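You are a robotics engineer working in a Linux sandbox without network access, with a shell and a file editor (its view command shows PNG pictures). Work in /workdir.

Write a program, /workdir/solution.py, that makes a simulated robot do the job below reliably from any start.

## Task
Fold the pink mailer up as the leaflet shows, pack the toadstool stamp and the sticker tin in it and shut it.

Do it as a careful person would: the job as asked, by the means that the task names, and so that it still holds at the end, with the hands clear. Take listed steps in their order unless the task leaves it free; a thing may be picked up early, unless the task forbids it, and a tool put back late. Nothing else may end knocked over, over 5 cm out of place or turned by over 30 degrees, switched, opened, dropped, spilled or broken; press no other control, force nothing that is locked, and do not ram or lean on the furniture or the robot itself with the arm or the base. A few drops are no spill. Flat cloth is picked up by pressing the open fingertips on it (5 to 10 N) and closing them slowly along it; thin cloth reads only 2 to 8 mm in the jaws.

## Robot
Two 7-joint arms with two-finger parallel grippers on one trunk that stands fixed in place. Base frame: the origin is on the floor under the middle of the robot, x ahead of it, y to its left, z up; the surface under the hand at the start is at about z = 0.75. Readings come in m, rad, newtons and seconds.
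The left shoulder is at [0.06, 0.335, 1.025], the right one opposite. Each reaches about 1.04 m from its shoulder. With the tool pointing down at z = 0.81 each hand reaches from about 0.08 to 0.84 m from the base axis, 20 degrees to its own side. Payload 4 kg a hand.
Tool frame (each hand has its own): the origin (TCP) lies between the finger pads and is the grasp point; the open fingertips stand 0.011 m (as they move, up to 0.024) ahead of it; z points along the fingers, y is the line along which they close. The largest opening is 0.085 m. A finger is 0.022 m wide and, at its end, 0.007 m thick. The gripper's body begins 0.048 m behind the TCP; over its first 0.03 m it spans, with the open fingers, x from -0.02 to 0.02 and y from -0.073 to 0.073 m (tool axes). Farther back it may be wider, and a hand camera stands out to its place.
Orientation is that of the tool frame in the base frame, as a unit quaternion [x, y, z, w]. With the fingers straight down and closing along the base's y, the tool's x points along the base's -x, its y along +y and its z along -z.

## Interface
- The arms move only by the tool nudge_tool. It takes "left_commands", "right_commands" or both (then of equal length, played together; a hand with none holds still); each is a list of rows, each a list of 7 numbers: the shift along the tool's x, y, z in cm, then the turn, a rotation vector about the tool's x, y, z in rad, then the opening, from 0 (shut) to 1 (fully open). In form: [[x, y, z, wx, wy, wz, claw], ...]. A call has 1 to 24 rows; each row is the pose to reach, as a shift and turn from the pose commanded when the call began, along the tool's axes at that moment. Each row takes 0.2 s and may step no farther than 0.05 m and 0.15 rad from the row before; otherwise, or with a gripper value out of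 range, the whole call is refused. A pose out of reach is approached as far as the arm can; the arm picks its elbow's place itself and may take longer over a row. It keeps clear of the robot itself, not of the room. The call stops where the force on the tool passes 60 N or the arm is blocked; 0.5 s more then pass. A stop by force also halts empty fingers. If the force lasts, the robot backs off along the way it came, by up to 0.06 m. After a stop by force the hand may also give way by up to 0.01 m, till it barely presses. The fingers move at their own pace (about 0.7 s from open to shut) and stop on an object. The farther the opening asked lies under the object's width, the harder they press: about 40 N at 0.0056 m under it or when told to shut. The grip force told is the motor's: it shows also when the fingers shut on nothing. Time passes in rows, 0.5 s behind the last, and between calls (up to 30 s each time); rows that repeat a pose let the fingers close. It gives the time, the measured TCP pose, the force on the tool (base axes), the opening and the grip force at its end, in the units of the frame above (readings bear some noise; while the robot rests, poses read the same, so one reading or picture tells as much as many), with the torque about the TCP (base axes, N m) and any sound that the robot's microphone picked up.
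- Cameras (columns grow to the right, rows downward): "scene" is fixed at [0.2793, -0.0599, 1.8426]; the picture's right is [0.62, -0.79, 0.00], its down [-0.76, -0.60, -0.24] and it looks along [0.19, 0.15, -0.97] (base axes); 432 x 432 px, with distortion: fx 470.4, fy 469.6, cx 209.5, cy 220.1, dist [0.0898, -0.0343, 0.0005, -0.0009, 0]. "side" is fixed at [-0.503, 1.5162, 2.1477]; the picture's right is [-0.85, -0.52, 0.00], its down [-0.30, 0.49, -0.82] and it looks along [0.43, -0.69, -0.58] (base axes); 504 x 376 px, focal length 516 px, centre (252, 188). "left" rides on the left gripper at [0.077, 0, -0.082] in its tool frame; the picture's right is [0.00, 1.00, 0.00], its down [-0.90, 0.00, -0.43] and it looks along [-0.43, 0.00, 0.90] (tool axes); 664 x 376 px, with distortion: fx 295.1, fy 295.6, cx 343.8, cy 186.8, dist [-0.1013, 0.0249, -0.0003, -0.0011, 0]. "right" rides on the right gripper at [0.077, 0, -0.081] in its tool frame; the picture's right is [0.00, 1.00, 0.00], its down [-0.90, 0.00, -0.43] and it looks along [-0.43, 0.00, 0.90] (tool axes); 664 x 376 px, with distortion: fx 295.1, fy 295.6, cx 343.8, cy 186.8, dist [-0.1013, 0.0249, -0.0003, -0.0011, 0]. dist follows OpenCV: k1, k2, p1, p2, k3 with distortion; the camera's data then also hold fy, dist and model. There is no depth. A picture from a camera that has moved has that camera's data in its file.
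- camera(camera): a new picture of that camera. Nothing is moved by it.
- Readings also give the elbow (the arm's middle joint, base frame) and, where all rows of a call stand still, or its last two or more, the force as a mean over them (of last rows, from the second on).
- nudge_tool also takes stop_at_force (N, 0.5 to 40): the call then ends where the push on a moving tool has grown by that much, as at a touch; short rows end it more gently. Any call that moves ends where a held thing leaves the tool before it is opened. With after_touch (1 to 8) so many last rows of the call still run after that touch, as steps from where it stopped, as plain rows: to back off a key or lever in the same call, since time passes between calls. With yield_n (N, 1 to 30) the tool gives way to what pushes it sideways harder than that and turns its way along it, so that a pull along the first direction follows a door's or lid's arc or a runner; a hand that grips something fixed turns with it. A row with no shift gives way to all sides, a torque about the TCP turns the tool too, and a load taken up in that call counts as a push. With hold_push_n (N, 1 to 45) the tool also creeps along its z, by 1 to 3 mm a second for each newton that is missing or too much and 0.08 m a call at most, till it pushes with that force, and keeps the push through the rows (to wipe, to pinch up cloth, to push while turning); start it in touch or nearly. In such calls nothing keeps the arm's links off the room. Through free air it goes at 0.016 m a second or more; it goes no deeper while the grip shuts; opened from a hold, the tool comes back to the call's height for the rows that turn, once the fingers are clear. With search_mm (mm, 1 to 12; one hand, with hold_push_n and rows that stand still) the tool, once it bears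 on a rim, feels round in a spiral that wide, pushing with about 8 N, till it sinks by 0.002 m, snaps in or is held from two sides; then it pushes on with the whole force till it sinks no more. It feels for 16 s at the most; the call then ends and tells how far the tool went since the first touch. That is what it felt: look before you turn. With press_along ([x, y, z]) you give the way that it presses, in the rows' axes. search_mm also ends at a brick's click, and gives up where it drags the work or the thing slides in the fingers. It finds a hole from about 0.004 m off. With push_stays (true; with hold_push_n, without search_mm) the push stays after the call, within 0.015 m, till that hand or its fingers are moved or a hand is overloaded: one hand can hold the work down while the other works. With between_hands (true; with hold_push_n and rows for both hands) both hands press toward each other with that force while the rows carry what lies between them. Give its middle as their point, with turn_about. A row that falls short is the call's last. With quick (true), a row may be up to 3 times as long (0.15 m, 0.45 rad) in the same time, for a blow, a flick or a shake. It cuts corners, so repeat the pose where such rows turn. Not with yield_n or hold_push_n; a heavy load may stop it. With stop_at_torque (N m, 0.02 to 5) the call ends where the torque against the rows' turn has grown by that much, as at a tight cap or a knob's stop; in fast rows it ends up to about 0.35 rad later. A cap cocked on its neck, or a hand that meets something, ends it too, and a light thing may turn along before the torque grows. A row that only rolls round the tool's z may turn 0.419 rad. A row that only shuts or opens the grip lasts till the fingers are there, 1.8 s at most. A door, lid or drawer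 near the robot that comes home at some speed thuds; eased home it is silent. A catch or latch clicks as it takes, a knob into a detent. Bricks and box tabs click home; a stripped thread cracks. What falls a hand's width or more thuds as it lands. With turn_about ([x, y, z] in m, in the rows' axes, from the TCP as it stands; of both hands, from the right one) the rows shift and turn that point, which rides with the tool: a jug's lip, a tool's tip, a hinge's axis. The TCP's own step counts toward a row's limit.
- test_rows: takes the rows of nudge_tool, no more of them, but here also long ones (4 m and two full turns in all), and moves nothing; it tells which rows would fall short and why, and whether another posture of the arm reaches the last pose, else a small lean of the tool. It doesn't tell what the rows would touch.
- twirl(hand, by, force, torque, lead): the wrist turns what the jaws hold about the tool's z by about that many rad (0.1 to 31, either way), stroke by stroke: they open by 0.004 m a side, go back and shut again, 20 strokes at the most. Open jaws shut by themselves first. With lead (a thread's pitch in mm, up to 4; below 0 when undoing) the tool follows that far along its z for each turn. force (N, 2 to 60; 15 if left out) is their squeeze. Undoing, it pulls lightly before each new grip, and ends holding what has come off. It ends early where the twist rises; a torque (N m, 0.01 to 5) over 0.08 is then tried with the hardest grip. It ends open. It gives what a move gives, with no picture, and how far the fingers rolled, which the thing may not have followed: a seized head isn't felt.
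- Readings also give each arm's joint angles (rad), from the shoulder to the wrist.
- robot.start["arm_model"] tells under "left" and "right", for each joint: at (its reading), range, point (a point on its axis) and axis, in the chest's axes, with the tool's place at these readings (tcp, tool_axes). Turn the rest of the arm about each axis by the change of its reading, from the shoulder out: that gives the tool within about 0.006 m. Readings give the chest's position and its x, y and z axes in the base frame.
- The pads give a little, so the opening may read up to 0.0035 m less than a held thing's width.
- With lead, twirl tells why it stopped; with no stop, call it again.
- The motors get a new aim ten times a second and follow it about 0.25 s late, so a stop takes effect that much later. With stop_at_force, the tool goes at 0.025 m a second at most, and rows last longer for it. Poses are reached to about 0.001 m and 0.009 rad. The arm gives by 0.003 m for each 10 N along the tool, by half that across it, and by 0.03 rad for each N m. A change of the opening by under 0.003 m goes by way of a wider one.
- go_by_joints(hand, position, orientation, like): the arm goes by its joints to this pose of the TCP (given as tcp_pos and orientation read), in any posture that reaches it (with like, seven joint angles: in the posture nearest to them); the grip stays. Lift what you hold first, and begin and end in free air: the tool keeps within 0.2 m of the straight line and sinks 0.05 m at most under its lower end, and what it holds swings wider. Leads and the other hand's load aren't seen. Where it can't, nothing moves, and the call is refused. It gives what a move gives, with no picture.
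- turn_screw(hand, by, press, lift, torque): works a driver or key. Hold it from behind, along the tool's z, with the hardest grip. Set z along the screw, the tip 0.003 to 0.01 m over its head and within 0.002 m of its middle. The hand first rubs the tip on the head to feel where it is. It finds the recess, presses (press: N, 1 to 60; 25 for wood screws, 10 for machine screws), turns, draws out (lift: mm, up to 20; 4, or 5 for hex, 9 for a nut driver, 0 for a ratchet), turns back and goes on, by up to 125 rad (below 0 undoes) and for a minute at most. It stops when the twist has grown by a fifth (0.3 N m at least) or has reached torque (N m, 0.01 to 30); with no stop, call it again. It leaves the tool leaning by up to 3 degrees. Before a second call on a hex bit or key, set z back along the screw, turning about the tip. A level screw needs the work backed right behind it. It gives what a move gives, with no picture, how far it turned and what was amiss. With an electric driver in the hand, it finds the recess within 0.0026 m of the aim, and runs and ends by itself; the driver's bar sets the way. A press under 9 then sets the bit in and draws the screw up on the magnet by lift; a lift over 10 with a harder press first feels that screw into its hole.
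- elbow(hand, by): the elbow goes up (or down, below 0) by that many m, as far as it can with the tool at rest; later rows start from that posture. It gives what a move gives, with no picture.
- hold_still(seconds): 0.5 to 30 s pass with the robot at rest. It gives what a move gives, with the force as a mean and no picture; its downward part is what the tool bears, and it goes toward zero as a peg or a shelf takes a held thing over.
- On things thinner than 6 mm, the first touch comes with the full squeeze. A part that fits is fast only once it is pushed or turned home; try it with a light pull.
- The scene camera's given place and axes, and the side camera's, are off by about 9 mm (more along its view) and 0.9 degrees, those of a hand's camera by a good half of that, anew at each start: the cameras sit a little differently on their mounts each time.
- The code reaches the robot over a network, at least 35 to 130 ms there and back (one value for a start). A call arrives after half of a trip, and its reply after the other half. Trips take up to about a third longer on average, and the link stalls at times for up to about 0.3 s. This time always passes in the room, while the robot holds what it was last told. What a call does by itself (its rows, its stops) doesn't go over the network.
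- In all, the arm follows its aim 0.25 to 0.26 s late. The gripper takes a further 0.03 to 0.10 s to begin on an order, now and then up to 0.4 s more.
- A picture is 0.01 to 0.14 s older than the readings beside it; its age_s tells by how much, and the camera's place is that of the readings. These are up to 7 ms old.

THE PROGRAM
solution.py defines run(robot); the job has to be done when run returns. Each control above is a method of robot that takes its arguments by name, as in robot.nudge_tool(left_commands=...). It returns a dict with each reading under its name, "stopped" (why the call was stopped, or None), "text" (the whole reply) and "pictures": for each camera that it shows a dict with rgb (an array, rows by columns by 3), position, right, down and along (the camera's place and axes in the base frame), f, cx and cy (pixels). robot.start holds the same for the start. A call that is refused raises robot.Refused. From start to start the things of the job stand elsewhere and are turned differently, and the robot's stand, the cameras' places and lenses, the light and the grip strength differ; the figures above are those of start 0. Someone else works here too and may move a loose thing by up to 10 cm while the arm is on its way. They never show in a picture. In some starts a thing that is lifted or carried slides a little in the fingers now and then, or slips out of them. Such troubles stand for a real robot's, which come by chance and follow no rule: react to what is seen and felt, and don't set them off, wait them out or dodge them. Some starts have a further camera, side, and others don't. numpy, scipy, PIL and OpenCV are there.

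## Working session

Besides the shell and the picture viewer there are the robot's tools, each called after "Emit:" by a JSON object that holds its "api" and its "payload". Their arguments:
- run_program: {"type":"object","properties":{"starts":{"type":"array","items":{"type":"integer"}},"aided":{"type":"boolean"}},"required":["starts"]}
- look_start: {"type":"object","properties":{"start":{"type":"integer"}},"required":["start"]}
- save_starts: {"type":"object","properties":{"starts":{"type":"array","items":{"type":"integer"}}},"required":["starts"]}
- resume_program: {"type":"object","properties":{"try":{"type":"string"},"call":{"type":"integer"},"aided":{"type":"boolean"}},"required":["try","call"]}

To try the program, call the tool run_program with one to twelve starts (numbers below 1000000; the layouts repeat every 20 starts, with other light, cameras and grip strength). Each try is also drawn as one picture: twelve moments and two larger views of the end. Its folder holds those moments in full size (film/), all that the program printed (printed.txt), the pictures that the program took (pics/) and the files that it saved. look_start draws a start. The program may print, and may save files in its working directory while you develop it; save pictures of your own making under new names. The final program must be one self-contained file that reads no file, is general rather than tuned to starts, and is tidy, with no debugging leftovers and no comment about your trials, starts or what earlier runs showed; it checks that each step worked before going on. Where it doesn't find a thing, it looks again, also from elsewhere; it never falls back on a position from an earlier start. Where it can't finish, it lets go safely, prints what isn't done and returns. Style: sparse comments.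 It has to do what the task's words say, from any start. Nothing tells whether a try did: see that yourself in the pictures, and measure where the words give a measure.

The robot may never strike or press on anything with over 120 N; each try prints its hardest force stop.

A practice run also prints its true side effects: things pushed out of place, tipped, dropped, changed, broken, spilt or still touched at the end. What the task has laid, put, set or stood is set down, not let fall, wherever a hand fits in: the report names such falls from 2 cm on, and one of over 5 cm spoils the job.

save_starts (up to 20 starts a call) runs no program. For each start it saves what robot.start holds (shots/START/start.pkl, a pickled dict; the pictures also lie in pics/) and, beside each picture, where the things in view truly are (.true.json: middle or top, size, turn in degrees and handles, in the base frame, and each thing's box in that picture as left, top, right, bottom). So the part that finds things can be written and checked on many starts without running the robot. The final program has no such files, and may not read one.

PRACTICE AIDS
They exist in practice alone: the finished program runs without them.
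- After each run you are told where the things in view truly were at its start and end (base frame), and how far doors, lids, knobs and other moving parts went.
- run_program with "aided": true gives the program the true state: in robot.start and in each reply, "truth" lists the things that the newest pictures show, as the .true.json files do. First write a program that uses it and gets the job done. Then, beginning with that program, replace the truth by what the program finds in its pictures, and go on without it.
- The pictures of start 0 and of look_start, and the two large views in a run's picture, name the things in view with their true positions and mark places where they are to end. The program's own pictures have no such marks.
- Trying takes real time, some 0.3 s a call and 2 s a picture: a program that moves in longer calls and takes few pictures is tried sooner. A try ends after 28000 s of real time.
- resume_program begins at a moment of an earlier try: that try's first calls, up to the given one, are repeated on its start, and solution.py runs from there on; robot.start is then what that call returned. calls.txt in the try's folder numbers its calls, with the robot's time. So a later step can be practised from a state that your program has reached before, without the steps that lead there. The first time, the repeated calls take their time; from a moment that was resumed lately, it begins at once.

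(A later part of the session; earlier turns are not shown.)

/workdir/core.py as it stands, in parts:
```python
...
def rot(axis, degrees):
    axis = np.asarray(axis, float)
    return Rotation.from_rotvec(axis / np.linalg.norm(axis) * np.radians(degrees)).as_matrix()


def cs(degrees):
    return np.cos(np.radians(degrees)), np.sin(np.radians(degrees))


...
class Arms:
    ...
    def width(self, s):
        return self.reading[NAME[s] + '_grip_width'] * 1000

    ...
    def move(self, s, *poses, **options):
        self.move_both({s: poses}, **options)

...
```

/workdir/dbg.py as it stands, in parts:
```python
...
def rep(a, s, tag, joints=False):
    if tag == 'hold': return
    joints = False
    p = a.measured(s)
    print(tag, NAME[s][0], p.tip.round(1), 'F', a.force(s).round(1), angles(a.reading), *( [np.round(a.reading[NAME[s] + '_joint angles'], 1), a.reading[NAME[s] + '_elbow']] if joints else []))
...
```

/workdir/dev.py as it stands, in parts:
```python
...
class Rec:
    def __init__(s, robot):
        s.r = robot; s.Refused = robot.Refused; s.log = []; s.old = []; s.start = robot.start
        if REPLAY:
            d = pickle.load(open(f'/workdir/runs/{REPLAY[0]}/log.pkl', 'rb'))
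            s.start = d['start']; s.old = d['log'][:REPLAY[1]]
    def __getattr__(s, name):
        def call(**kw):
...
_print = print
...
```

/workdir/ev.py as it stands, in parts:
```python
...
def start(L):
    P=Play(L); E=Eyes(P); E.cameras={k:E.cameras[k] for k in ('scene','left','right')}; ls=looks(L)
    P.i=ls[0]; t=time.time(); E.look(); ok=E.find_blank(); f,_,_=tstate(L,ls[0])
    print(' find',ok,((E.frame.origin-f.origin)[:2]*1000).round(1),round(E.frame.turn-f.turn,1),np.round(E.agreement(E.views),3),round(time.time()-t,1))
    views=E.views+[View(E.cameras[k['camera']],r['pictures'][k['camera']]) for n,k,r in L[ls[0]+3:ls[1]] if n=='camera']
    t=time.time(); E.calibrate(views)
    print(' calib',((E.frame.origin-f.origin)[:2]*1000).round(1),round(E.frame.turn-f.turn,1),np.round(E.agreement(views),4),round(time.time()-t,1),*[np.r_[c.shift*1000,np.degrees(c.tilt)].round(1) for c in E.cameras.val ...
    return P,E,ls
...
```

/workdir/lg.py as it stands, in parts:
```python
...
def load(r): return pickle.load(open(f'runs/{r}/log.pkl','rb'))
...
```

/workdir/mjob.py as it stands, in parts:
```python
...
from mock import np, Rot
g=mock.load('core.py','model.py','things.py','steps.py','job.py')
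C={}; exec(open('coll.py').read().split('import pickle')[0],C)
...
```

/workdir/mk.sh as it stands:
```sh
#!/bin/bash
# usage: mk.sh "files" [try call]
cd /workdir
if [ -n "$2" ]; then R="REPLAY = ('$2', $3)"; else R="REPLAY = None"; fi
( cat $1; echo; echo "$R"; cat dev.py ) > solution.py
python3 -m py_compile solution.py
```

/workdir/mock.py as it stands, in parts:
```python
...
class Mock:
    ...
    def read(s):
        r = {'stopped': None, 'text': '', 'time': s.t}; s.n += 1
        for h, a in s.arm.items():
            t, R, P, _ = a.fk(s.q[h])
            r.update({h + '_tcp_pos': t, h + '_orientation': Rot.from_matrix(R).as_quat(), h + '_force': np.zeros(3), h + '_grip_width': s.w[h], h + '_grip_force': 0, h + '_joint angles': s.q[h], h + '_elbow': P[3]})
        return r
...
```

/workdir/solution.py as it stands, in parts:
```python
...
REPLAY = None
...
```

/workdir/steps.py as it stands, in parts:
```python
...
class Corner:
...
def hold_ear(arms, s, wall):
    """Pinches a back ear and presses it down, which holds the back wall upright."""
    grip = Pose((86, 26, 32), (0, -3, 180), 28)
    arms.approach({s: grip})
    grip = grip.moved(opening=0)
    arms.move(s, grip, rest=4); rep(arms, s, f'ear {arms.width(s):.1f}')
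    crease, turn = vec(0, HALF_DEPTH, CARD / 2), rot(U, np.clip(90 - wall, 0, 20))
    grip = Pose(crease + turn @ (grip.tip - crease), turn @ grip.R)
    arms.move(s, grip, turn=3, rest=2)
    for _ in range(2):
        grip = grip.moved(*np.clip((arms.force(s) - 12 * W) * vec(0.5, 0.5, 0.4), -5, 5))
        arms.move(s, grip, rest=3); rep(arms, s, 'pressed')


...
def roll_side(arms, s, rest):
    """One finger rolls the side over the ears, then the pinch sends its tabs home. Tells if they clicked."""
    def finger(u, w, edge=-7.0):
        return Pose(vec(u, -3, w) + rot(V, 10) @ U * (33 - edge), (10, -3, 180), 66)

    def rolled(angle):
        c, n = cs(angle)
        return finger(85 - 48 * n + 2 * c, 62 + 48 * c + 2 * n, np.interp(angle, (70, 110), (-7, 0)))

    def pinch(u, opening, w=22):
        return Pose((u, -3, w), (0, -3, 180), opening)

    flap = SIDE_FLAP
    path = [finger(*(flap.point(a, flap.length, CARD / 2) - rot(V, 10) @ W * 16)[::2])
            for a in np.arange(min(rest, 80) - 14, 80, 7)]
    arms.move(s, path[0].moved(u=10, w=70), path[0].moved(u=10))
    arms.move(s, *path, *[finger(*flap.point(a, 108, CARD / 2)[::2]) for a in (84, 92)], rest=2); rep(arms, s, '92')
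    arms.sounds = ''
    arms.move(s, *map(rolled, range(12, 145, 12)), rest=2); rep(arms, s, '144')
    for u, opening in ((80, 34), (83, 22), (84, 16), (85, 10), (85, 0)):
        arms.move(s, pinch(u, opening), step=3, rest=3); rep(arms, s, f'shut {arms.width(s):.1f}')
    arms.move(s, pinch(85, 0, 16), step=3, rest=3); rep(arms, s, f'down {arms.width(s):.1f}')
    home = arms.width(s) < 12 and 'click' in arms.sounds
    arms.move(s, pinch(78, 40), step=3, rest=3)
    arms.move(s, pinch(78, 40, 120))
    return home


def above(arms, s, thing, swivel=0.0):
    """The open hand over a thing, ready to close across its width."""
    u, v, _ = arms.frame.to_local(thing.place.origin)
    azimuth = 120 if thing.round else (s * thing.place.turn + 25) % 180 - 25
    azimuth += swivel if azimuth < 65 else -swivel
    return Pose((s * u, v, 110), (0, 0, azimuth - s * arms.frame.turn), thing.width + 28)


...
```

```bash
cd /workdir; cat eyes.py things.py; cat coll.py
```

```text
CREASES = [name for name in PANELS if name != 'base']


def rim(outline, spacing=7.0):
    """Points along a panel's outline, and the outward normal at each."""
    points, normals = [], []
    following = np.roll(outline, -1, axis=0)
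    sense = np.sign(np.cross(outline, following)[:, 2].sum())
    for a, b in zip(outline, following):
        length = np.linalg.norm(b - a)
        n = int(length / spacing)
        points += [a + (b - a) * (i + 0.5) / n for i in range(n)]
        normals += [np.cross(b - a, W) * sense / length] * n
    return np.reshape(points, (-1, 3)), np.reshape(normals, (-1, 3))


RIMS = {name: rim(panel[3]) for name, panel in PANELS.items()}


def posed(state):
    """Each panel's place in the room (m). A state is x, y (mm), the turn and the crease angles."""
    frame = Frame(*state[:2] / 1000, state[2])
    return {name: (frame.R @ R / 1000, frame.to_world(t))
            for name, (R, t) in placements(dict(zip(CREASES, state[3:]))).items()}


def sample(image, pixels):
    pixels = np.float32(pixels).reshape(len(pixels), -1, 2)
    return cv2.remap(np.float32(image), pixels, None, cv2.INTER_LINEAR)


class Camera:
    def __init__(self):
        self.wood = None
        self.shift, self.tilt = np.zeros(3), np.zeros(3)


class View:
    """A picture, with its colours taken relative to the table's."""

    def __init__(self, camera, picture):
        self.camera = camera
        self.position = vec(*picture['position'])
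        self.axes = np.array([picture[key] for key in ('right', 'down', 'along')])
        self.focal = vec(picture['f'], picture.get('fy', picture['f']))
        self.centre = vec(picture['cx'], picture['cy'])
        self.lens = vec(*picture.get('dist', np.zeros(5)))
        rgb = cv2.GaussianBlur(np.float32(picture['rgb']), (0, 0), 0.7) + 2
        if camera.wood is None:
            camera.wood = self.table_colour(rgb)
        red, green, blue = cv2.split(rgb / camera.wood)
        warm, cool = np.log(red / green), np.log(blue / green)
        self.cool = cool
        self.glow = red - green + 0.45 * (blue - green)
        self.rosy = (warm + 0.45 * cool) * (red > 45)
        self.pink = (self.rosy > 0.15) & (cool > 0.15)
        self.wood = (abs(self.rosy) < 0.18) & (cool < 0.13) & (green > 40)
        self.teal = (self.rosy < -0.16) & (warm < -0.24)
        self.votes = np.float32(self.pink) - self.wood

    def table_colour(self, rgb):
        grid = np.mgrid[0.33:0.66:0.01, -0.5:0.5:0.01, TABLE:1].reshape(3, -1).T
        colours = sample(rgb, self.project(grid))[:, 0]
        colours = colours[(colours[:, 1] > 50) & (colours[:, 0] < 252)]
        if len(colours) < 50:
            raise Failed('a camera does not show the table')
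        colours /= colours[:, 1:2]
        return np.median(colours[colours[:, 2] < np.percentile(colours[:, 2], 10) + 0.07], axis=0)

    def project(self, points):
        c = (points - self.position) @ self.axes.T
        c = c + np.cross(self.camera.tilt, c) + self.camera.shift
        x, y = c[:, :2].T / np.maximum(c[:, 2], 0.03)
        k1, k2, p1, p2, _ = self.lens
        r = np.minimum(x * x + y * y, 2.5)
        k = 1 + k1 * r + k2 * r * r + 2 * (p1 * y + p2 * x)
        return np.c_[x * k + p2 * r, y * k + p1 * r] * self.focal + self.centre

    def on_level(self, pixels, z):
        rays = cv2.undistortPoints(((pixels - self.centre) / self.focal)[:, None], np.eye(3), self.lens)[:, 0]
        rays = np.c_[rays, np.ones(len(rays))]
        rays = (rays - np.cross(self.camera.tilt, rays)) @ self.axes
        eye = self.position - self.camera.shift @ self.axes
        return eye + rays * (z - eye[2]) / np.minimum(rays[:, 2:], -0.05)

    def silhouette(self, placed):
        corners = [PANELS[name][3] @ R.T + t for name, (R, t) in placed.items()]
        pixels = np.int32(self.project(np.vstack(corners)) * 8)
        mask = np.zeros(self.pink.shape, np.uint8)
        for polygon in np.split(pixels, np.cumsum([len(c) for c in corners[:-1]])):
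            cv2.fillPoly(mask, [polygon], 1, shift=3)
        return mask

    def edges(self, placed, reach):
        """Pairs points of the model's outline with the nearest border between pink and wood."""
        found, mask = {}, self.silhouette(placed)
        offsets = np.arange(-reach - 1, reach + 1.1, 0.5)
        for name, (R, t) in placed.items():
            points, normals = RIMS[name]
            sight = (self.position - t) @ R * 1e6 - points
            facing = sight[:, 2] / np.linalg.norm(sight, axis=1)
            points = points + np.outer(np.sign(facing), W) * CARD / 2
            at, out, side = (self.project((points + d) @ R.T + t) for d in (0, normals, np.cross(W, normals)))
            across = (side - at)[:, ::-1] * (1, -1)
            across *= np.sign(np.sum(across * (out - at), axis=1))[:, None]
            across /= np.linalg.norm(across, axis=1)[:, None] + 1e-9
            profile = sample(self.glow, at[:, None] + across[:, None] * offsets[:, None])
            fall = profile[:, :-2] - profile[:, 2:]
            rows, i = np.arange(len(at)), np.argmax(fall[:, 1:-1], axis=1) + 1
            a, b, c = (fall[rows, i + k] for k in (-1, 0, 1))
            border = at + across * (offsets[i + 1] + (c - a) / (4 * np.maximum(2 * b - a - c, 1e-3)))[:, None]
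            good = ((abs(facing) > 0.12) & (b >= a) & (b >= c) & (b > 5) & (sample(mask, at + 4 * across)[:, 0] == 0)
                    & (sample(self.pink, border - 2 * across)[:, 0] > 0.5)
                    & (sample(self.wood, border + 4 * across)[:, 0] > 0.5))
            found[name] = points[good], across[good], border[good]
        _, across, border = (np.vstack(part) for part in zip(*found.values()))

        def misses(placed):
            points = np.vstack([found[name][0] @ R.T + t for name, (R, t) in placed.items()])
            return np.sum((self.project(points) - border) * across, axis=1)
        return misses

    def cut_edges(self):
        """The card's cut edges, where they show as pale lines on the pink."""
        lines = cv2.morphologyEx(self.glow, cv2.MORPH_BLACKHAT, np.ones((7, 7)))
        return cv2.GaussianBlur(np.clip(lines - 4, 0, 20), (0, 0), 1.5)

    def patches(self, mask, z):
        """The pixels and the moments (mm) of each small patch, taken to lie at that height."""
        count, labels, boxes, _ = cv2.connectedComponentsWithStats(np.uint8(mask))
        for i in range(1, count):
            if 20 < boxes[i, cv2.CC_STAT_AREA] < 12000:
                hull = cv2.convexHull(cv2.findNonZero(np.uint8(labels == i)))[:, 0]
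                yield labels == i, cv2.moments(np.float32(self.on_level(hull, z)[:, :2] * 1000))

    def tins(self):
        for patch, m in self.patches(self.teal, TABLE + TIN.height / 2000):
            if 1600 < m['m00'] < 4500:
                yield patch.sum(), Frame(*vec(m['m10'], m['m01']) / m['m00'] / 1000)

    def stamps(self):
        """The toadstool's red cap is a half disc that lies along the stamp, just off its middle."""
        for patch, m in self.patches(self.rosy > 0.2, TABLE + STAMP.height / 1000):
            if not 140 < m['m00'] < 400 or self.glow[patch].mean() < 25 or self.cool[patch].mean() > 0.29:
                continue
            spreads, axes = np.linalg.eigh(np.array([[m['mu20'], m['mu11']], [m['mu11'], m['mu02']]]) / m['m00'])
            if 6 < spreads[0] < 20 and 21 < spreads[1] < 58:
                x, y = axes[:, 0]
                skew = m['mu30'] * x ** 3 + 3 * m['mu21'] * x * x * y + 3 * m['mu12'] * x * y * y + m['mu03'] * y ** 3
                middle = vec(m['m10'], m['m01']) / m['m00'] - axes[:, 0] * np.sign(skew) * 5
                yield self.glow[patch].sum(), Frame(*middle / 1000, np.degrees(np.arctan2(x, -y)))


class Eyes:
    def __init__(self, robot):
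        self.robot = robot
        self.cameras = {name: Camera() for name in ('scene', *NAME.values())}
        self.state = np.zeros(3 + len(CREASES))
        self.views = []

    @property
    def frame(self):
        return Frame(*self.state[:2] / 1000, (self.state[2] + 180) % 360 - 180)

    @property
    def angles(self):
        return dict(zip(CREASES, self.state[3:]))

    def take(self, *names):
        return [View(self.cameras[name], self.robot.camera(camera=name)['pictures'][name]) for name in names]

    def look(self):
        self.views = self.take(*self.cameras)

    def cover(self, state):
        """Pink pixels less wooden ones within the model's silhouette."""
        placed = posed(state)
        return sum(float(np.vdot(view.votes, np.float32(view.silhouette(placed)))) for view in self.views)

    def agreement(self, views):
        """The share of pink among the pink and wooden pixels within the model's silhouette."""
        masks = [cv2.erode(view.silhouette(posed(self.state)), np.ones((3, 3))) > 0 for view in views]
        pink = sum(view.pink[mask].sum() for view, mask in zip(views, masks))
        wood = sum(view.wood[mask].sum() for view, mask in zip(views, masks))
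        return pink / (pink + wood + 1), pink

    def climb(self, state, steps):
        """Slides and turns the model while that covers more pink."""
        best = self.cover(state)
        moves = np.eye(len(state))[:3] * vec(1, 1, 0.4)[:, None]
        for step in steps:
            for _ in range(12):
                before = best
                for move in (*moves, *-moves):
                    score = self.cover(state + step * move)
                    if score > best:
                        best, state = score, state + step * move
                if best == before:
                    break
        return state

    def search(self, state):
        """Tries the model all round the pink that lies on the table."""
        points = np.vstack([view.on_level(np.argwhere(view.pink)[::11, ::-1], TABLE) for view in self.views])
        points = points[(points[:, 0] < 0.72) & (points[:, 0] > 0.15) & (abs(points[:, 1]) < 0.45)]
        if len(points) < 100:
            return state
        middle = Frame(*np.median(points, axis=0)[:2])
        guesses = [np.r_[(middle.origin - Frame(0, 0, turn).R @ (0, 0.05, 0))[:2] * 1000, turn, state[3:]]
                   for turn in range(-180, 180, 15)]
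        guesses = [self.climb(guess, (24, 12)) for guess in sorted(guesses, key=self.cover)[-5:]]
        return self.climb(max(guesses, key=self.cover), (6, 3))

    def scan(self, name, angles, score):
        trials = np.tile(self.state, (len(angles), 1))
        trials[:, 3 + CREASES.index(name)] = angles
        self.state = max(trials, key=score)

    def trace(self, name):
        """Reads a flap's angle off its cut edges, where it stands in front of other pink."""
        lines = [view.cut_edges() for view in self.views]

        def score(state):
            R, t = posed(state)[name]
            points = RIMS[name][0] @ R.T + t
            return sum(sample(line, view.project(points)).sum() for line, view in zip(lines, self.views))
        self.scan(name, np.arange(20, 131, 2), score)

    def refine(self, spread):
        """Fits the model's outline to the borders in the pictures."""
        prior = self.state
        for reach in (8, 4, 2):
            edges = [view.edges(posed(self.state), reach) for view in self.views]

            def misses(state):
                placed = posed(state)
                return np.concatenate([softened(edge(placed), reach / 3) for edge in edges] + [(state - prior) / spread])
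            self.state = solve(misses, self.state)

    def find_blank(self):
        self.state = self.search(self.state)
        return self.agreement(self.views)[0] > 0.85

    def calibrate(self, views):
        """Fits the flat blank's place and the errors of the cameras' mounts to views from several sides."""
        cameras = list(self.cameras.values())

        def apply(x):
            self.state[:3] = x[:3]
            for camera, error in zip(cameras, x[3:].reshape(-1, 6)):
                camera.shift, camera.tilt = error[:3] * 0.008, error[3:] * 0.012
            return posed(self.state)

        x = np.r_[self.state[:3], np.zeros(6 * len(cameras))]
        for reach in (16, 12, 8, 4, 2):
            edges = [view.edges(apply(x), reach) for view in views]

            def misses(x):
                placed = apply(x)
                return np.concatenate([softened(edge(placed), reach / 3) for edge in edges] + [x[3:]])
            x = solve(misses, x)
        apply(x)
        return self.agreement(views)[0] > 0.99

    def follow(self, near, expected):
        """Finds the mailer's place and its creases' angles anew; `expected` tells which may have changed."""
        before = self.state
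        prior = np.r_[near.origin[:2] * 1000, near.turn, [expected.get(*item) for item in self.angles.items()]]
        for free, lost in ((expected, False), (expected, True), (CREASES, False)):
            self.state = self.search(prior) if lost else prior
            for steps in ((16, 8, 4), (4, 2)):
                self.state = self.climb(self.state, steps)
                for name in free:
                    self.scan(name, np.arange(-20, 111, 5),
                              lambda state: self.cover(state) - 3 * abs(state - prior)[3:].sum())
            self.refine(np.r_[50, 50, 20, [15 if name in free else 4 if abs(angle) > 8 else 1
                                           for name, angle in self.angles.items()]])
            share, count = self.agreement(self.views)
            if share > 0.985 and count > 8000:
                for name in expected:
                    if name[0] == 'ear' and self.angles[name] > 20:
                        self.trace(name)
                return True
        self.state = before
        return False

    def spot(self, thing, views):
        """Places the thing where the views show it best, and tells if they show it."""
        seen = [(quality, place) for view in views for quality, place in (view.tins() if thing.round else view.stamps())
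                if 0.2 < place.origin[0] < 0.73 and abs(place.origin[1]) < 0.62]
        if seen:
            thing.place = max(seen, key=lambda item: item[0])[1]
        return bool(seen)

    def mailer_moved(self):
        share, count = self.agreement(self.take('scene'))
        return share < 0.97 and count > 300


def softened(misses, scale):
    """Residuals whose squares grow slowly beyond the scale."""
    return np.sign(misses) * np.sqrt(np.log1p((misses / scale) ** 2)) * 0.4


def solve(misses, x):
    for _ in range(3):
        now = misses(x)
        J = np.array([(misses(x + d) - now) / 0.01 for d in np.eye(len(x)) * 0.01]).T
        x = x - np.linalg.lstsq(J, now, rcond=None)[0]
    return x


class Thing:
    def __init__(self, name, length, width, height):
        self.name, self.length, self.width, self.height = name, length, width, height
        self.round = length == width
        self.place = None


STAMP = Thing('toadstool stamp', 52, 40, 18)
TIN = Thing('sticker tin', 52, 52, 17)
exec(open('core.py').read()); exec(open('model.py').read())
from scipy.spatial import cKDTree
def box(x,y,d,h=4):
    g=[np.linspace(a,b,max(2,int(abs(b-a)/h)+1)) for a,b in (x,y,d)]
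    P=np.array(np.meshgrid(*g)).reshape(3,-1).T
    k=np.any([(P[:,i]==g[i][0])|(P[:,i]==g[i][-1]) for i in range(3)],0)
    return P[k]*[1,1,-1]
def cyl(r,d):
    a,z=np.meshgrid(np.linspace(0,6.283,60),np.arange(d[0],d[1],6)); return np.c_[r*np.cos(a.ravel()),r*np.sin(a.ravel()),-z.ravel()]
_c={}
def hand(o):
    o=round(o)
    if o not in _c:
        g=o/2; t=tip_length(o); H={}
        two=lambda *b:np.vstack([p*[1,k,1] for p in b for k in (1,-1)])
        H['pad']=two(box((-11,11),(g,g+7),(0,22),2))
        H['finger']=two(box((-11,11),(g,g+12),(22,38),3),box((-13.5,13.5),(g,g+22),(38,46)),box((-13.5,13.5),(g,g+33),(46,60)))
        H['link']=two(box((-19.5,19.5),(g/2,48+g*.55),(60,t+58)),box((-19.5,19.5),(0,63+g*.2),(t+58,t+82)))
        H['body']=np.vstack([box((-33,33),(-42,42),(t+70,t+135),6),cyl(46,(t+135,t+310))])
        H['cam']=np.vstack([box((62,97),(-21,21),(t+74,t+108),5),box((40,68),(-45,45),(t+140,t+185),6)])
        _c[o]=H
    return _c[o]
def pts(pose,s):
    return {k:(p@pose.R.T+pose.tip)*[s,1,1] for k,p in hand(pose.opening).items()}
def fill(poly,h=2.5):
    lo,hi=poly[:,:2].min(0),poly[:,:2].max(0)
    G=np.array(np.meshgrid(np.arange(lo[0],hi[0],h),np.arange(lo[1],hi[1],h))).reshape(2,-1).T
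    c=poly[:,:2].astype('f4'); G=G[[cv2.pointPolygonTest(c,tuple(map(float,g)),False)>=0 for g in G]]
    E=np.vstack([np.linspace(a,b,int(np.linalg.norm(a-b)/h)+2) for a,b in zip(poly,np.roll(poly,1,0))])
    return np.vstack([np.c_[G,np.full(len(G),1.5)],E])
TREE={n:cKDTree(fill(p[3])) for n,p in PANELS.items()}
def nm(n): return n if isinstance(n,str) else n[0]+''.join('+' if k>0 else '-' for k in n[1:])
def clear(pose,s,angles,lim=10):
    out={}
    for k,P in pts(pose,s).items():
        if P[:,2].min()<lim and k!='pad': out[k+'/table']=P[:,2].min()
        for n,(R,t) in placements(angles).items():
            d=TREE[n].query((P-t)@R,distance_upper_bound=lim+2)[0].min()-1.5
            if d<lim: out[k+'/'+nm(n)]=d
    return ' '.join(f'{k}:{d:.0f}' for k,d in out.items())
def hands(a,b):
    return cKDTree(np.vstack(list(pts(a,1).values()))).query(np.vstack(list(pts(b,-1).values())))[0].min().round()
import pickle
_st=pickle.load(open('shots/5/start.pkl','rb'))
_L=Linkage(_st['arm_model']['right'],vec(*_st['chest position']))
def joints(pose,x):
    "right-arm joints with the elbow on top"
    A=Arms.__new__(Arms); A.frame=Frame(x,0,0.75); p,R,_=A.from_pose(1,pose)
    w=p-R[:,2]*0.3095-_L.points[1]; q=vec(np.arctan2(w[1],w[0]),.7,0,1.7,0,.8,attitude_angles(pose.R)[2]/57.3-.5)
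    for i in range(60):
        t,now,P,X=_L.forward(q); J=np.vstack([np.cross(X,t-P).T,X.T]); J[:,2]=0
        e=np.r_[p-t,Rotation.from_matrix(R@now.T).as_rotvec()]; q=q+np.clip(J.T@np.linalg.solve(J@J.T+1e-4*np.eye(6),e),-.3,.3)
    return q[3:].round(1)
```

```bash
cd /workdir; cp steps.py v/steps_028.py; cp job.py v/job_028.py
python3 - <<'E'
import re
s=open('steps.py').read()
old=s[s.index("    arms.sounds = ''\n    arms.move(s, *map(rolled"):s.index("def above(")]
new='''    arms.sounds = ''
    arms.move(s, *map(rolled, range(12, 97, 12)), rest=2); rep(arms, s, '96')
    arms.move(s, *map(rolled, range(108, 145, 12)), rest=2); rep(arms, s, '144')
    arms.move(s, pinch(80, 34, 22), step=3, rest=3); rep(arms, s, f'shut {arms.width(s):.1f}')
    for _ in range(3):
        for u, opening in ((82, 26), (84, 17), (85, 10), (85, 0)):
            arms.move(s, pinch(u, opening), step=3, rest=3); rep(arms, s, f'shut {arms.width(s):.1f}')
        if arms.width(s) < 12:
            break
    home = arms.width(s) < 12 and 'click' in arms.sounds
    arms.move(s, pinch(83, 22), step=3, rest=3); rep(arms, s, 'open')
    arms.move(s, pinch(83, 22, 120)); rep(arms, s, 'up')
    return home


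'''
s=s.replace(old,new)
s=s.replace('''        c, n = cs(angle)
        return finger(85 - 48 * n + 2 * c, 62 + 48 * c + 2 * n, np.interp(angle, (70, 110), (-7, 0)))

    def pinch(u, opening, w=22):''','''        (c, n), radius = cs(angle), np.interp(angle, (12, 36, 96, 132), (48, 38, 38, 48))
        return finger(85 - radius * n + 2 * c, 62 + radius * c + 2 * n, np.interp(angle, (70, 110), (-7, 0)))

    def pinch(u, opening, w=10):''')
s=s.replace("rot(U, np.clip(90 - wall, 0, 20))","rot(U, np.clip(86 - wall, 0, 20))")
open('steps.py','w').write(s)
d=open('dev.py').read()
d=d.replace('''            d = pickle.load(open(f'/workdir/runs/{REPLAY[0]}/log.pkl', 'rb'))
            s.start = d['start']; s.old = d['log'][:REPLAY[1]]
''','''            def off(c):
                r = pickle.load(open(f'/workdir/runs/{c[0]}/log.pkl', 'rb'))['log'][c[1] - 1][2]
                return abs(r['time'] - robot.start['time']) + 1000 * abs(np.subtract(r['left_tcp_pos'], robot.start['left_tcp_pos'])).sum()
            c = min(REPLAY, key=off) if len(REPLAY) > 1 else REPLAY[0]
            _print('replay', c, off(c))
            d = pickle.load(open(f'/workdir/runs/{c[0]}/log.pkl', 'rb'))
            s.start = d['start']; s.old = d['log'][:c[1]]
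''')
open('dev.py','w').write(d)
open('mk.sh','w').write('''#!/bin/bash
# usage: mk.sh [try@call ...]   (EXTRA=file appends a test driver)
cd /workdir
R="REPLAY = ["; for a in "$@"; do R="$R('${a%@*}', ${a#*@}), "; done; R="$R]"
( cat core.py model.py things.py dbg.py eyes.py steps.py job.py $EXTRA; echo; echo "$R"; cat dev.py ) > solution.py
python3 -m py_compile solution.py
''')
E
./mk.sh 028_start24@243 028_start26@226 028_start29@229; ls -la runs/028_start24/; tail -3 runs/028_start24/calls.txt; sed -n 241,245p runs/028_start24/calls.txt | cut -c1-150
```

```text
total 58352
drwxr-xr-x  4 agent agent     4096 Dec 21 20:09 .
drwxr-xr-x 34 agent agent     4096 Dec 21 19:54 ..
-rw-r--r--  1 agent agent     7080 Jan  1  1970 calls.txt
drwxr-xr-x  2 agent agent     4096 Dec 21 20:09 film
-rw-r--r--  1 agent agent  1223293 Jan  1  1970 film.png
-rw-r--r--  1 agent agent 58417584 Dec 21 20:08 log.pkl
drwxr-xr-x  2 agent agent    12288 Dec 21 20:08 pics
-rw-r--r--  1 agent agent    11912 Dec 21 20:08 printed.txt
-rw-r--r--  1 agent agent    60010 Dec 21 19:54 solution.py
327 640.5 s camera
328 640.6 s camera
329 640.8 s camera
241 477.9 s camera
242 478.0 s camera
243 478.1 s camera
244 482.0 s nudge_tool
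245 482.1 s camera
```

Emit:
{"api": "resume_program", "payload": {"try": "028_start24", "call": 243, "aided": true}}

```text
start 24: the program crashed; ended at 477 s after 0 calls; force stops 0; side effects: none; picture: runs/029_start24/film.png
truly, at the start (base frame, m): pink mailer middle [0.438, 0.109, 0.751], turned -86.0 degrees; toadstool stamp middle [0.602, 0.379, 0.759], turned 171.0 degrees; pink mailer inside top [0.442, 0.11, 0.753], turned -86.0 degrees; sticker tin middle [0.493, -0.228, 0.758], turned 48.0 degrees; pink mailer right inner wall middle [0.449, -0.073, 0.751], turned to 0.0 degrees (shut 90.0, open 0.0); pink mailer right back ear middle [0.526, 0.006, 0.751], turned to 0.0 degrees (shut 90.0, open 0.0); pink mailer right wall top middle [0.448, -0.041, 0.751], turned to 0.0 degrees (shut 90.0, open 0.0); pink mailer right outer wall middle [0.445, -0.008, 0.751], turned to -0.0 degrees (shut 90.0, open 0.0); pink mailer right lid wing middle [0.609, 0.021, 0.751], turned to 0.0 degrees (shut 90.0, open 0.0); pink mailer left inner wall middle [0.427, 0.292, 0.751], turned to 0.0 degrees (shut 90.0, open 0.0); pink mailer left wall top middle [0.429, 0.26, 0.751], turned to 0.0 degrees (shut 90.0, open 0.0); pink mailer left back ear middle [0.513, 0.223, 0.751], turned to 0.0 degrees (shut 90.0, open 0.0); pink mailer left outer wall middle [0.431, 0.227, 0.751], turned to -0.0 degrees (shut 90.0, open 0.0); pink mailer right front ear middle [0.363, -0.004, 0.751], turned to -0.0 degrees (shut 90.0, open 0.0); pink mailer back wall middle [0.521, 0.115, 0.751], turned to -0.0 degrees (shut 90.0, open 0.0); pink mailer left lid wing middle [0.597, 0.218, 0.751], turned to 0.0 degrees (shut 90.0, open 0.0)
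truly, at the end (base frame, m): pink mailer middle [0.52, 0.071, 0.751], turned -89.0 degrees; toadstool stamp middle [0.549, 0.447, 0.759], turned 172.0 degrees; pink mailer inside top [0.524, 0.071, 0.753], turned -89.0 degrees; sticker tin middle [0.494, -0.353, 0.758], turned 48.0 degrees; pink mailer right inner wall middle [0.523, -0.088, 0.815], turned to 1.3 degrees (shut 90.0, open 0.0); pink mailer left inner wall middle [0.517, 0.229, 0.815], turned to 1.4 degrees (shut 90.0, open 0.0); pink mailer left lid wing middle [0.599, 0.171, 0.859], turned to 0.0 degrees (shut 90.0, open 0.0); pink mailer right lid wing middle [0.604, -0.026, 0.859], turned to 0.0 degrees (shut 90.0, open 0.0); pink mailer right wall top middle [0.523, -0.065, 0.793], turned to 1.3 degrees (shut 90.0, open 0.0); pink mailer left wall top middle [0.517, 0.206, 0.793], turned to 1.3 degrees (shut 90.0, open 0.0); pink mailer tuck flap middle [0.62, 0.073, 0.934], turned to 0.6 degrees (shut 90.0, open 0.0); pink mailer right outer wall middle [0.522, -0.04, 0.771], turned to 41.4 degrees (shut 90.0, open 0.0); pink mailer left outer wall middle [0.518, 0.181, 0.771], turned to 41.5 degrees (shut 90.0, open 0.0); pink mailer right back ear middle [0.56, -0.015, 0.785], turned to 85.9 degrees (shut 90.0, open 0.0); pink mailer left back ear middle [0.556, 0.157, 0.785], turned to 87.2 degrees (shut 90.0, open 0.0); pink mailer right front ear middle [0.487, -0.015, 0.783], turned to 90.4 degrees (shut 90.0, open 0.0)
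truly, parts that move: pink mailer right inner wall turns from 90 (shut) to 0 (open) degrees: 0 at the start, 0 to 5.8 on the way, 1.3 at the end; pink mailer right back ear turns from 90 (shut) to 0 (open) degrees: 0 at the start, -37 to 164.8 on the way, 85.9 at the end; pink mailer right wall top turns from 90 (shut) to 0 (open) degrees: 0 at the start, -0.9 to 6.5 on the way, 1.3 at the end; pink mailer right outer wall turns from 90 (shut) to 0 (open) degrees: -0 at the start, -0.1 to 87.3 on the way, 41.4 at the end; pink mailer right lid wing turns from 90 (shut) to 0 (open) degrees: 0 at the start, 0 to 0 on the way, 0 at the end; pink mailer left inner wall turns from 90 (shut) to 0 (open) degrees: 0 at the start, 0 to 5.6 on the way, 1.4 at the end; pink mailer left wall top turns from 90 (shut) to 0 (open) degrees: 0 at the start, -0.8 to 6.3 on the way, 1.3 at the end; pink mailer left back ear turns from 90 (shut) to 0 (open) degrees: 0 at the start, -37 to 166.2 on the way, 87.2 at the end
Traceback (most recent call last):
  File "solution.py", line 1324, in run
    _REC = Rec(robot)
  File "solution.py", line 1299, in __init__
    c = min(REPLAY, key=off) if len(REPLAY) > 1 else REPLAY[0]
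        ~~~^^^^^^^^^^^^^^^^^
  File "solution.py", line 1298, in off
    return abs(r['time'] - robot.start['time']) + 1000 * abs(np.subtract(r['left_tcp_pos'], robot.start['left_tcp_pos'])).sum()
               ~^^^^^^^^
KeyError: 'time'
```

Emit:
{"api": "resume_program", "payload": {"try": "028_start29", "call": 229, "aided": true}}

```text
start 29: the program crashed; ended at 452 s after 0 calls; force stops 0; side effects: none; picture: runs/030_start29/film.png
truly, at the start (base frame, m): pink mailer middle [0.449, 0.018, 0.751], turned 3.0 degrees; toadstool stamp middle [0.37, 0.422, 0.759], turned 1.0 degrees; pink mailer inside top [0.449, 0.022, 0.753], turned 3.0 degrees; sticker tin middle [0.473, -0.186, 0.758], turned 130.0 degrees; pink mailer tuck flap middle [0.437, 0.26, 0.751], turned to -0.0 degrees (shut 90.0, open 0.0); pink mailer right lid wing middle [0.539, 0.188, 0.751], turned to 0.0 degrees (shut 90.0, open 0.0); pink mailer front wall middle [0.453, -0.064, 0.751], turned to 0.0 degrees (shut 90.0, open 0.0); pink mailer lid middle [0.441, 0.183, 0.751], turned to -0.0 degrees (shut 90.0, open 0.0); pink mailer left front ear middle [0.345, -0.068, 0.751], turned to -0.0 degrees (shut 90.0, open 0.0); pink mailer right front ear middle [0.561, -0.058, 0.751], turned to -0.0 degrees (shut 90.0, open 0.0); pink mailer left outer wall middle [0.331, 0.013, 0.751], turned to -0.0 degrees (shut 90.0, open 0.0); pink mailer right outer wall middle [0.567, 0.024, 0.751], turned to -0.0 degrees (shut 90.0, open 0.0); pink mailer left lid wing middle [0.343, 0.178, 0.751], turned to 0.0 degrees (shut 90.0, open 0.0); pink mailer right back ear middle [0.553, 0.105, 0.751], turned to 0.0 degrees (shut 90.0, open 0.0); pink mailer left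 wall top middle [0.298, 0.011, 0.751], turned to 0.0 degrees (shut 90.0, open 0.0); pink mailer right wall top middle [0.6, 0.026, 0.751], turned to 0.0 degrees (shut 90.0, open 0.0)
truly, at the end (base frame, m): pink mailer middle [0.519, 0.069, 0.751], turned -89.0 degrees; toadstool stamp middle [0.37, 0.422, 0.759], turned 1.0 degrees; pink mailer inside top [0.523, 0.069, 0.753], turned -89.0 degrees; sticker tin middle [0.472, -0.354, 0.758], turned 130.0 degrees; pink mailer right inner wall middle [0.522, -0.09, 0.815], turned to 1.3 degrees (shut 90.0, open 0.0); pink mailer left inner wall middle [0.517, 0.227, 0.816], turned to 1.4 degrees (shut 90.0, open 0.0); pink mailer left lid wing middle [0.599, 0.169, 0.859], turned to 0.0 degrees (shut 90.0, open 0.0); pink mailer right lid wing middle [0.602, -0.028, 0.859], turned to 0.0 degrees (shut 90.0, open 0.0); pink mailer right wall top middle [0.521, -0.066, 0.793], turned to 1.3 degrees (shut 90.0, open 0.0); pink mailer left wall top middle [0.517, 0.204, 0.793], turned to 1.3 degrees (shut 90.0, open 0.0); pink mailer tuck flap middle [0.619, 0.07, 0.934], turned to 1.0 degrees (shut 90.0, open 0.0); pink mailer right outer wall middle [0.521, -0.042, 0.771], turned to 41.5 degrees (shut 90.0, open 0.0); pink mailer left outer wall middle [0.517, 0.179, 0.771], turned to 41.7 degrees (shut 90.0, open 0.0); pink mailer left back ear middle [0.556, 0.156, 0.785], turned to 86.7 degrees (shut 90.0, open 0.0); pink mailer right back ear middle [0.558, -0.015, 0.785], turned to 91.0 degrees (shut 90.0, open 0.0); pink mailer right front ear middle [0.486, -0.017, 0.783], turned to 88.1 degrees (shut 90.0, open 0.0)
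truly, parts that move: pink mailer tuck flap turns from 90 (shut) to 0 (open) degrees: -0 at the start, -0.6 to 3.7 on the way, 1 at the end; pink mailer right lid wing turns from 90 (shut) to 0 (open) degrees: 0 at the start, 0 to 0 on the way, 0 at the end; pink mailer front wall turns from 90 (shut) to 0 (open) degrees: 0 at the start, 0 to 152.7 on the way, 81 at the end; pink mailer lid turns from 90 (shut) to 0 (open) degrees: -0 at the start, -0 to 9.9 on the way, 0.6 at the end; pink mailer left front ear turns from 90 (shut) to 0 (open) degrees: -0 at the start, -38.5 to 170.2 on the way, 89.4 at the end; pink mailer right front ear turns from 90 (shut) to 0 (open) degrees: -0 at the start, -38.5 to 168.7 on the way, 88.1 at the end; pink mailer left outer wall turns from 90 (shut) to 0 (open) degrees: -0 at the start, -0.1 to 86.9 on the way, 41.7 at the end; pink mailer right outer wall turns from 90 (shut) to 0 (open) degrees: -0 at the start, -0.1 to 87.6 on the way, 41.5 at the end
Traceback (most recent call last):
  File "solution.py", line 1324, in run
    _REC = Rec(robot)
  File "solution.py", line 1299, in __init__
    c = min(REPLAY, key=off) if len(REPLAY) > 1 else REPLAY[0]
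        ~~~^^^^^^^^^^^^^^^^^
  File "solution.py", line 1298, in off
    return abs(r['time'] - robot.start['time']) + 1000 * abs(np.subtract(r['left_tcp_pos'], robot.start['left_tcp_pos'])).sum()
               ~^^^^^^^^
KeyError: 'time'
```

```bash
cd /workdir; python3 - <<'E'
d=open('dev.py').read()
d=d.replace('''                return abs(r['time'] - robot.start['time']) + 1000 * abs(np.subtract(r['left_tcp_pos'], robot.start['left_tcp_pos'])).sum()
''','''                try:
                    if 'time' in r: return abs(r['time'] - robot.start['time']) + 1000 * abs(np.subtract(r['left_tcp_pos'], robot.start['left_tcp_pos'])).sum()
                    return min(abs(np.float32(p['rgb']) - robot.start['pictures'][k]['rgb']).mean() for k, p in r['pictures'].items())
                except Exception: return 1e9
''')
open('dev.py','w').write(d)
E
./mk.sh 028_start24@243 028_start26@226 028_start29@229
```

```text
(no output)
```

Emit:
{"api": "resume_program", "payload": {"try": "028_start29", "call": 229, "aided": true}}

```text
start 29: the program ran to its end; ended at 682 s after 99 calls; force stops 0; side effects: none; picture: runs/031_start29/film.png
truly, at the start (base frame, m): pink mailer middle [0.449, 0.018, 0.751], turned 3.0 degrees; toadstool stamp middle [0.37, 0.422, 0.759], turned 1.0 degrees; pink mailer inside top [0.449, 0.022, 0.753], turned 3.0 degrees; sticker tin middle [0.473, -0.186, 0.758], turned 130.0 degrees; pink mailer tuck flap middle [0.437, 0.26, 0.751], turned to -0.0 degrees (shut 90.0, open 0.0); pink mailer right lid wing middle [0.539, 0.188, 0.751], turned to 0.0 degrees (shut 90.0, open 0.0); pink mailer front wall middle [0.453, -0.064, 0.751], turned to 0.0 degrees (shut 90.0, open 0.0); pink mailer lid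 middle [0.441, 0.183, 0.751], turned to -0.0 degrees (shut 90.0, open 0.0); pink mailer left front ear middle [0.345, -0.068, 0.751], turned to -0.0 degrees (shut 90.0, open 0.0); pink mailer right front ear middle [0.561, -0.058, 0.751], turned to -0.0 degrees (shut 90.0, open 0.0); pink mailer left outer wall middle [0.331, 0.013, 0.751], turned to -0.0 degrees (shut 90.0, open 0.0); pink mailer right outer wall middle [0.567, 0.024, 0.751], turned to -0.0 degrees (shut 90.0, open 0.0); pink mailer left lid wing middle [0.343, 0.178, 0.751], turned to 0.0 degrees (shut 90.0, open 0.0); pink mailer right back ear middle [0.553, 0.105, 0.751], turned to 0.0 degrees (shut 90.0, open 0.0); pink mailer left wall top middle [0.298, 0.011, 0.751], turned to 0.0 degrees (shut 90.0, open 0.0); pink mailer right wall top middle [0.6, 0.026, 0.751], turned to 0.0 degrees (shut 90.0, open 0.0)
truly, at the end (base frame, m): pink mailer middle [0.527, 0.073, 0.751], turned -88.0 degrees; toadstool stamp middle [0.527, 0.087, 0.762], turned -178.0 degrees; pink mailer inside top [0.531, 0.073, 0.753], turned -88.0 degrees; sticker tin middle [0.472, -0.354, 0.758], turned 130.0 degrees; pink mailer left lid wing middle [0.578, 0.173, 0.863], turned to 0.0 degrees (shut 90.0, open 0.0); pink mailer tuck flap middle [0.582, 0.075, 0.94], turned to 0.9 degrees (shut 90.0, open 0.0); pink mailer left wall top middle [0.523, 0.158, 0.811], turned to 80.6 degrees (shut 90.0, open 0.0); pink mailer right lid wing middle [0.586, -0.023, 0.863], turned to 0.0 degrees (shut 90.0, open 0.0); pink mailer left outer wall middle [0.523, 0.161, 0.781], turned to 89.6 degrees (shut 90.0, open 0.0); pink mailer left front ear middle [0.491, 0.156, 0.781], turned to 89.4 degrees (shut 90.0, open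 0.0); pink mailer left inner wall middle [0.524, 0.154, 0.783], turned to 98.6 degrees (shut 90.0, open 0.0); pink mailer lid middle [0.582, 0.075, 0.862], turned to 0.5 degrees (shut 90.0, open 0.0); pink mailer left back ear middle [0.554, 0.159, 0.78], turned to 89.5 degrees (shut 90.0, open 0.0); pink mailer right wall top middle [0.531, -0.013, 0.811], turned to 83.0 degrees (shut 90.0, open 0.0); pink mailer right front ear middle [0.499, -0.014, 0.781], turned to 89.4 degrees (shut 90.0, open 0.0); pink mailer right outer wall middle [0.531, -0.016, 0.781], turned to 89.5 degrees (shut 90.0, open 0.0)
truly, parts that move: pink mailer tuck flap turns from 90 (shut) to 0 (open) degrees: -0 at the start, -0 to 1 on the way, 0.9 at the end; pink mailer right lid wing turns from 90 (shut) to 0 (open) degrees: 0 at the start, 0 to 0 on the way, 0 at the end; pink mailer front wall turns from 90 (shut) to 0 (open) degrees: 0 at the start, 0 to 90.4 on the way, 86.2 at the end; pink mailer lid turns from 90 (shut) to 0 (open) degrees: -0 at the start, -0 to 0.6 on the way, 0.5 at the end; pink mailer left front ear turns from 90 (shut) to 0 (open) degrees: -0 at the start, -0 to 90 on the way, 89.4 at the end; pink mailer right front ear turns from 90 (shut) to 0 (open) degrees: -0 at the start, -0 to 90 on the way, 89.4 at the end; pink mailer left outer wall turns from 90 (shut) to 0 (open) degrees: -0 at the start, -0 to 90.4 on the way, 89.6 at the end; pink mailer right outer wall turns from 90 (shut) to 0 (open) degrees: -0 at the start, -0 to 90.4 on the way, 89.5 at the end
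w=90 lwt=71 rbe=90 rfe=90 riw=98 row=90 rwt=82
[273] open l [82.9 -3.2 10.3] F [0.2 0.1 0.2] 527,72 3 t0 fw=86 lbe=90 lfe=90 liw=101 low=90 lwt=78 rbe=90 rfe=90 riw=98 row=90 rwt=82
[274] up l [ 81.9  -3.7 120.8] F [-0.2 -0.7  0.1] 526,72 3 t0 bw=89 fw=86 lwt=78 rbe=90 rfe=90 riw=98 row=90 rwt=82
[280] SEEN 526,73 3 wall-=86 wall+=89 ear+-=90 ear++=87 outer+=87 top+=87 inner+=101 ear--=93 ear-+=85 outer-=88 top-=88 inner-=100 0.999
[280] > click the left inner wall home
[286] wall 9.6 r [86.   0.8 31.1] F [ 0.9 -1.7  4.7] 526,72 3 t0 bw=89 fw=86 liw=100 lwt=79 rbe=90 rfe=90 riw=97 row=90 rwt=83
[288] 92 l [124.9  -2.6 103.6] F [-0.3  0.1  0. ] 527,72 3 t0 fw=86 lfe=90 liw=100 low=90 lwt=79 rbe=90 rfe=90 riw=98 row=90 rwt=83
[289] 96 l [80.9 -3.  53.4] F [-0.1  0.1 -0.2] 527,72 3 t0 lbe=90 lfe=89 liw=100 low=90 lwt=80 rbe=90 rfe=90 riw=98 row=90 rwt=83
[290] 144 l [88.6 -3.7 20. ] F [ 0.1 -0.2 -0.2] 527,72 3 t0 lbe=90 lfe=89 liw=100 low=90 lwt=80 rbe=90 rfe=90 riw=98 row=90 rwt=83
[291] shut 34.1 l [79.2 -3.7 23.1] F [ 0.2 -0.2 -0.1] 527,72 3 t0 lbe=90 lfe=89 liw=100 low=90 lwt=80 rbe=90 rfe=90 riw=98 row=90 rwt=83
[292] shut 25.5 l [82.5 -1.2 10.7] F [ 0.   0.1 -0.1] 527,72 3 t0 fw=86 lbe=90 lfe=89 liw=100 low=90 lwt=80 rbe=90 rfe=90 riw=97 row=90 rwt=83
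[293] shut 16.0 l [84.6 -1.5 10.8] F [-0.2  0.  -0.1] 527,72 2 t0 lbe=90 lfe=89 liw=99 low=90 lwt=80 rbe=90 rfe=90 riw=97 row=90 rwt=83
[294]   !! heard click, click
[294] shut 9.6 l [84.8 -1.6 10.6] F [ 0.3 -0.1  0.1] 527,72 3 t0 lbe=90 lfe=90 liw=100 low=90 lwt=80 rbe=90 rfe=90 riw=97 row=90 rwt=83
[295] shut 9.1 l [85.  -1.1 10.6] F [-1.1 -0.8  0.1] 527,73 2 t0 lbe=90 lfe=90 liw=100 low=90 lwt=81 rbe=90 rfe=90 riw=97 row=90 rwt=83
[296] open l [83.9 -1.7 11.1] F [ 0.1  0.1 -0.1] 527,73 2 t0 fw=86 lbe=90 lfe=89 liw=99 low=90 lwt=81 rbe=90 rfe=90 riw=97 row=90 rwt=83
[297] up l [ 83.   -1.3 118.5] F [ 0.2 -0.1  1.2] 527,73 2 t0 bw=89 fw=86 liw=99 lwt=81 rbe=90 rfe=90 riw=97 row=90 rwt=83
[303] SEEN 527,73 2 wall-=86 wall+=89 ear+-=89 ear++=87 outer+=87 top+=86 inner+=99 ear--=93 ear-+=85 outer-=88 top-=88 inner-=100 0.999
[303] > pack the stamp
[308] picked 40.2 l [ 354.1 -140.9    4.4] F [-0.1  0.2  0.2] 527,73 2 t0 lfe=89 liw=99 low=90 lwt=81 rbe=90 rfe=89 riw=96 row=90 rwt=83
[312] set l [14. -1.  8.] F [ 0.2 -0.5  1.5] 527,73 2 t0 bw=89 fw=86 lbe=90 lfe=89 liw=99 low=90 lwt=81 rfe=89 riw=96 row=90 rwt=83
[328] Stopped: the mailer cannot be made out. Not done: pack the stamp and the tin, shut the lid.
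```

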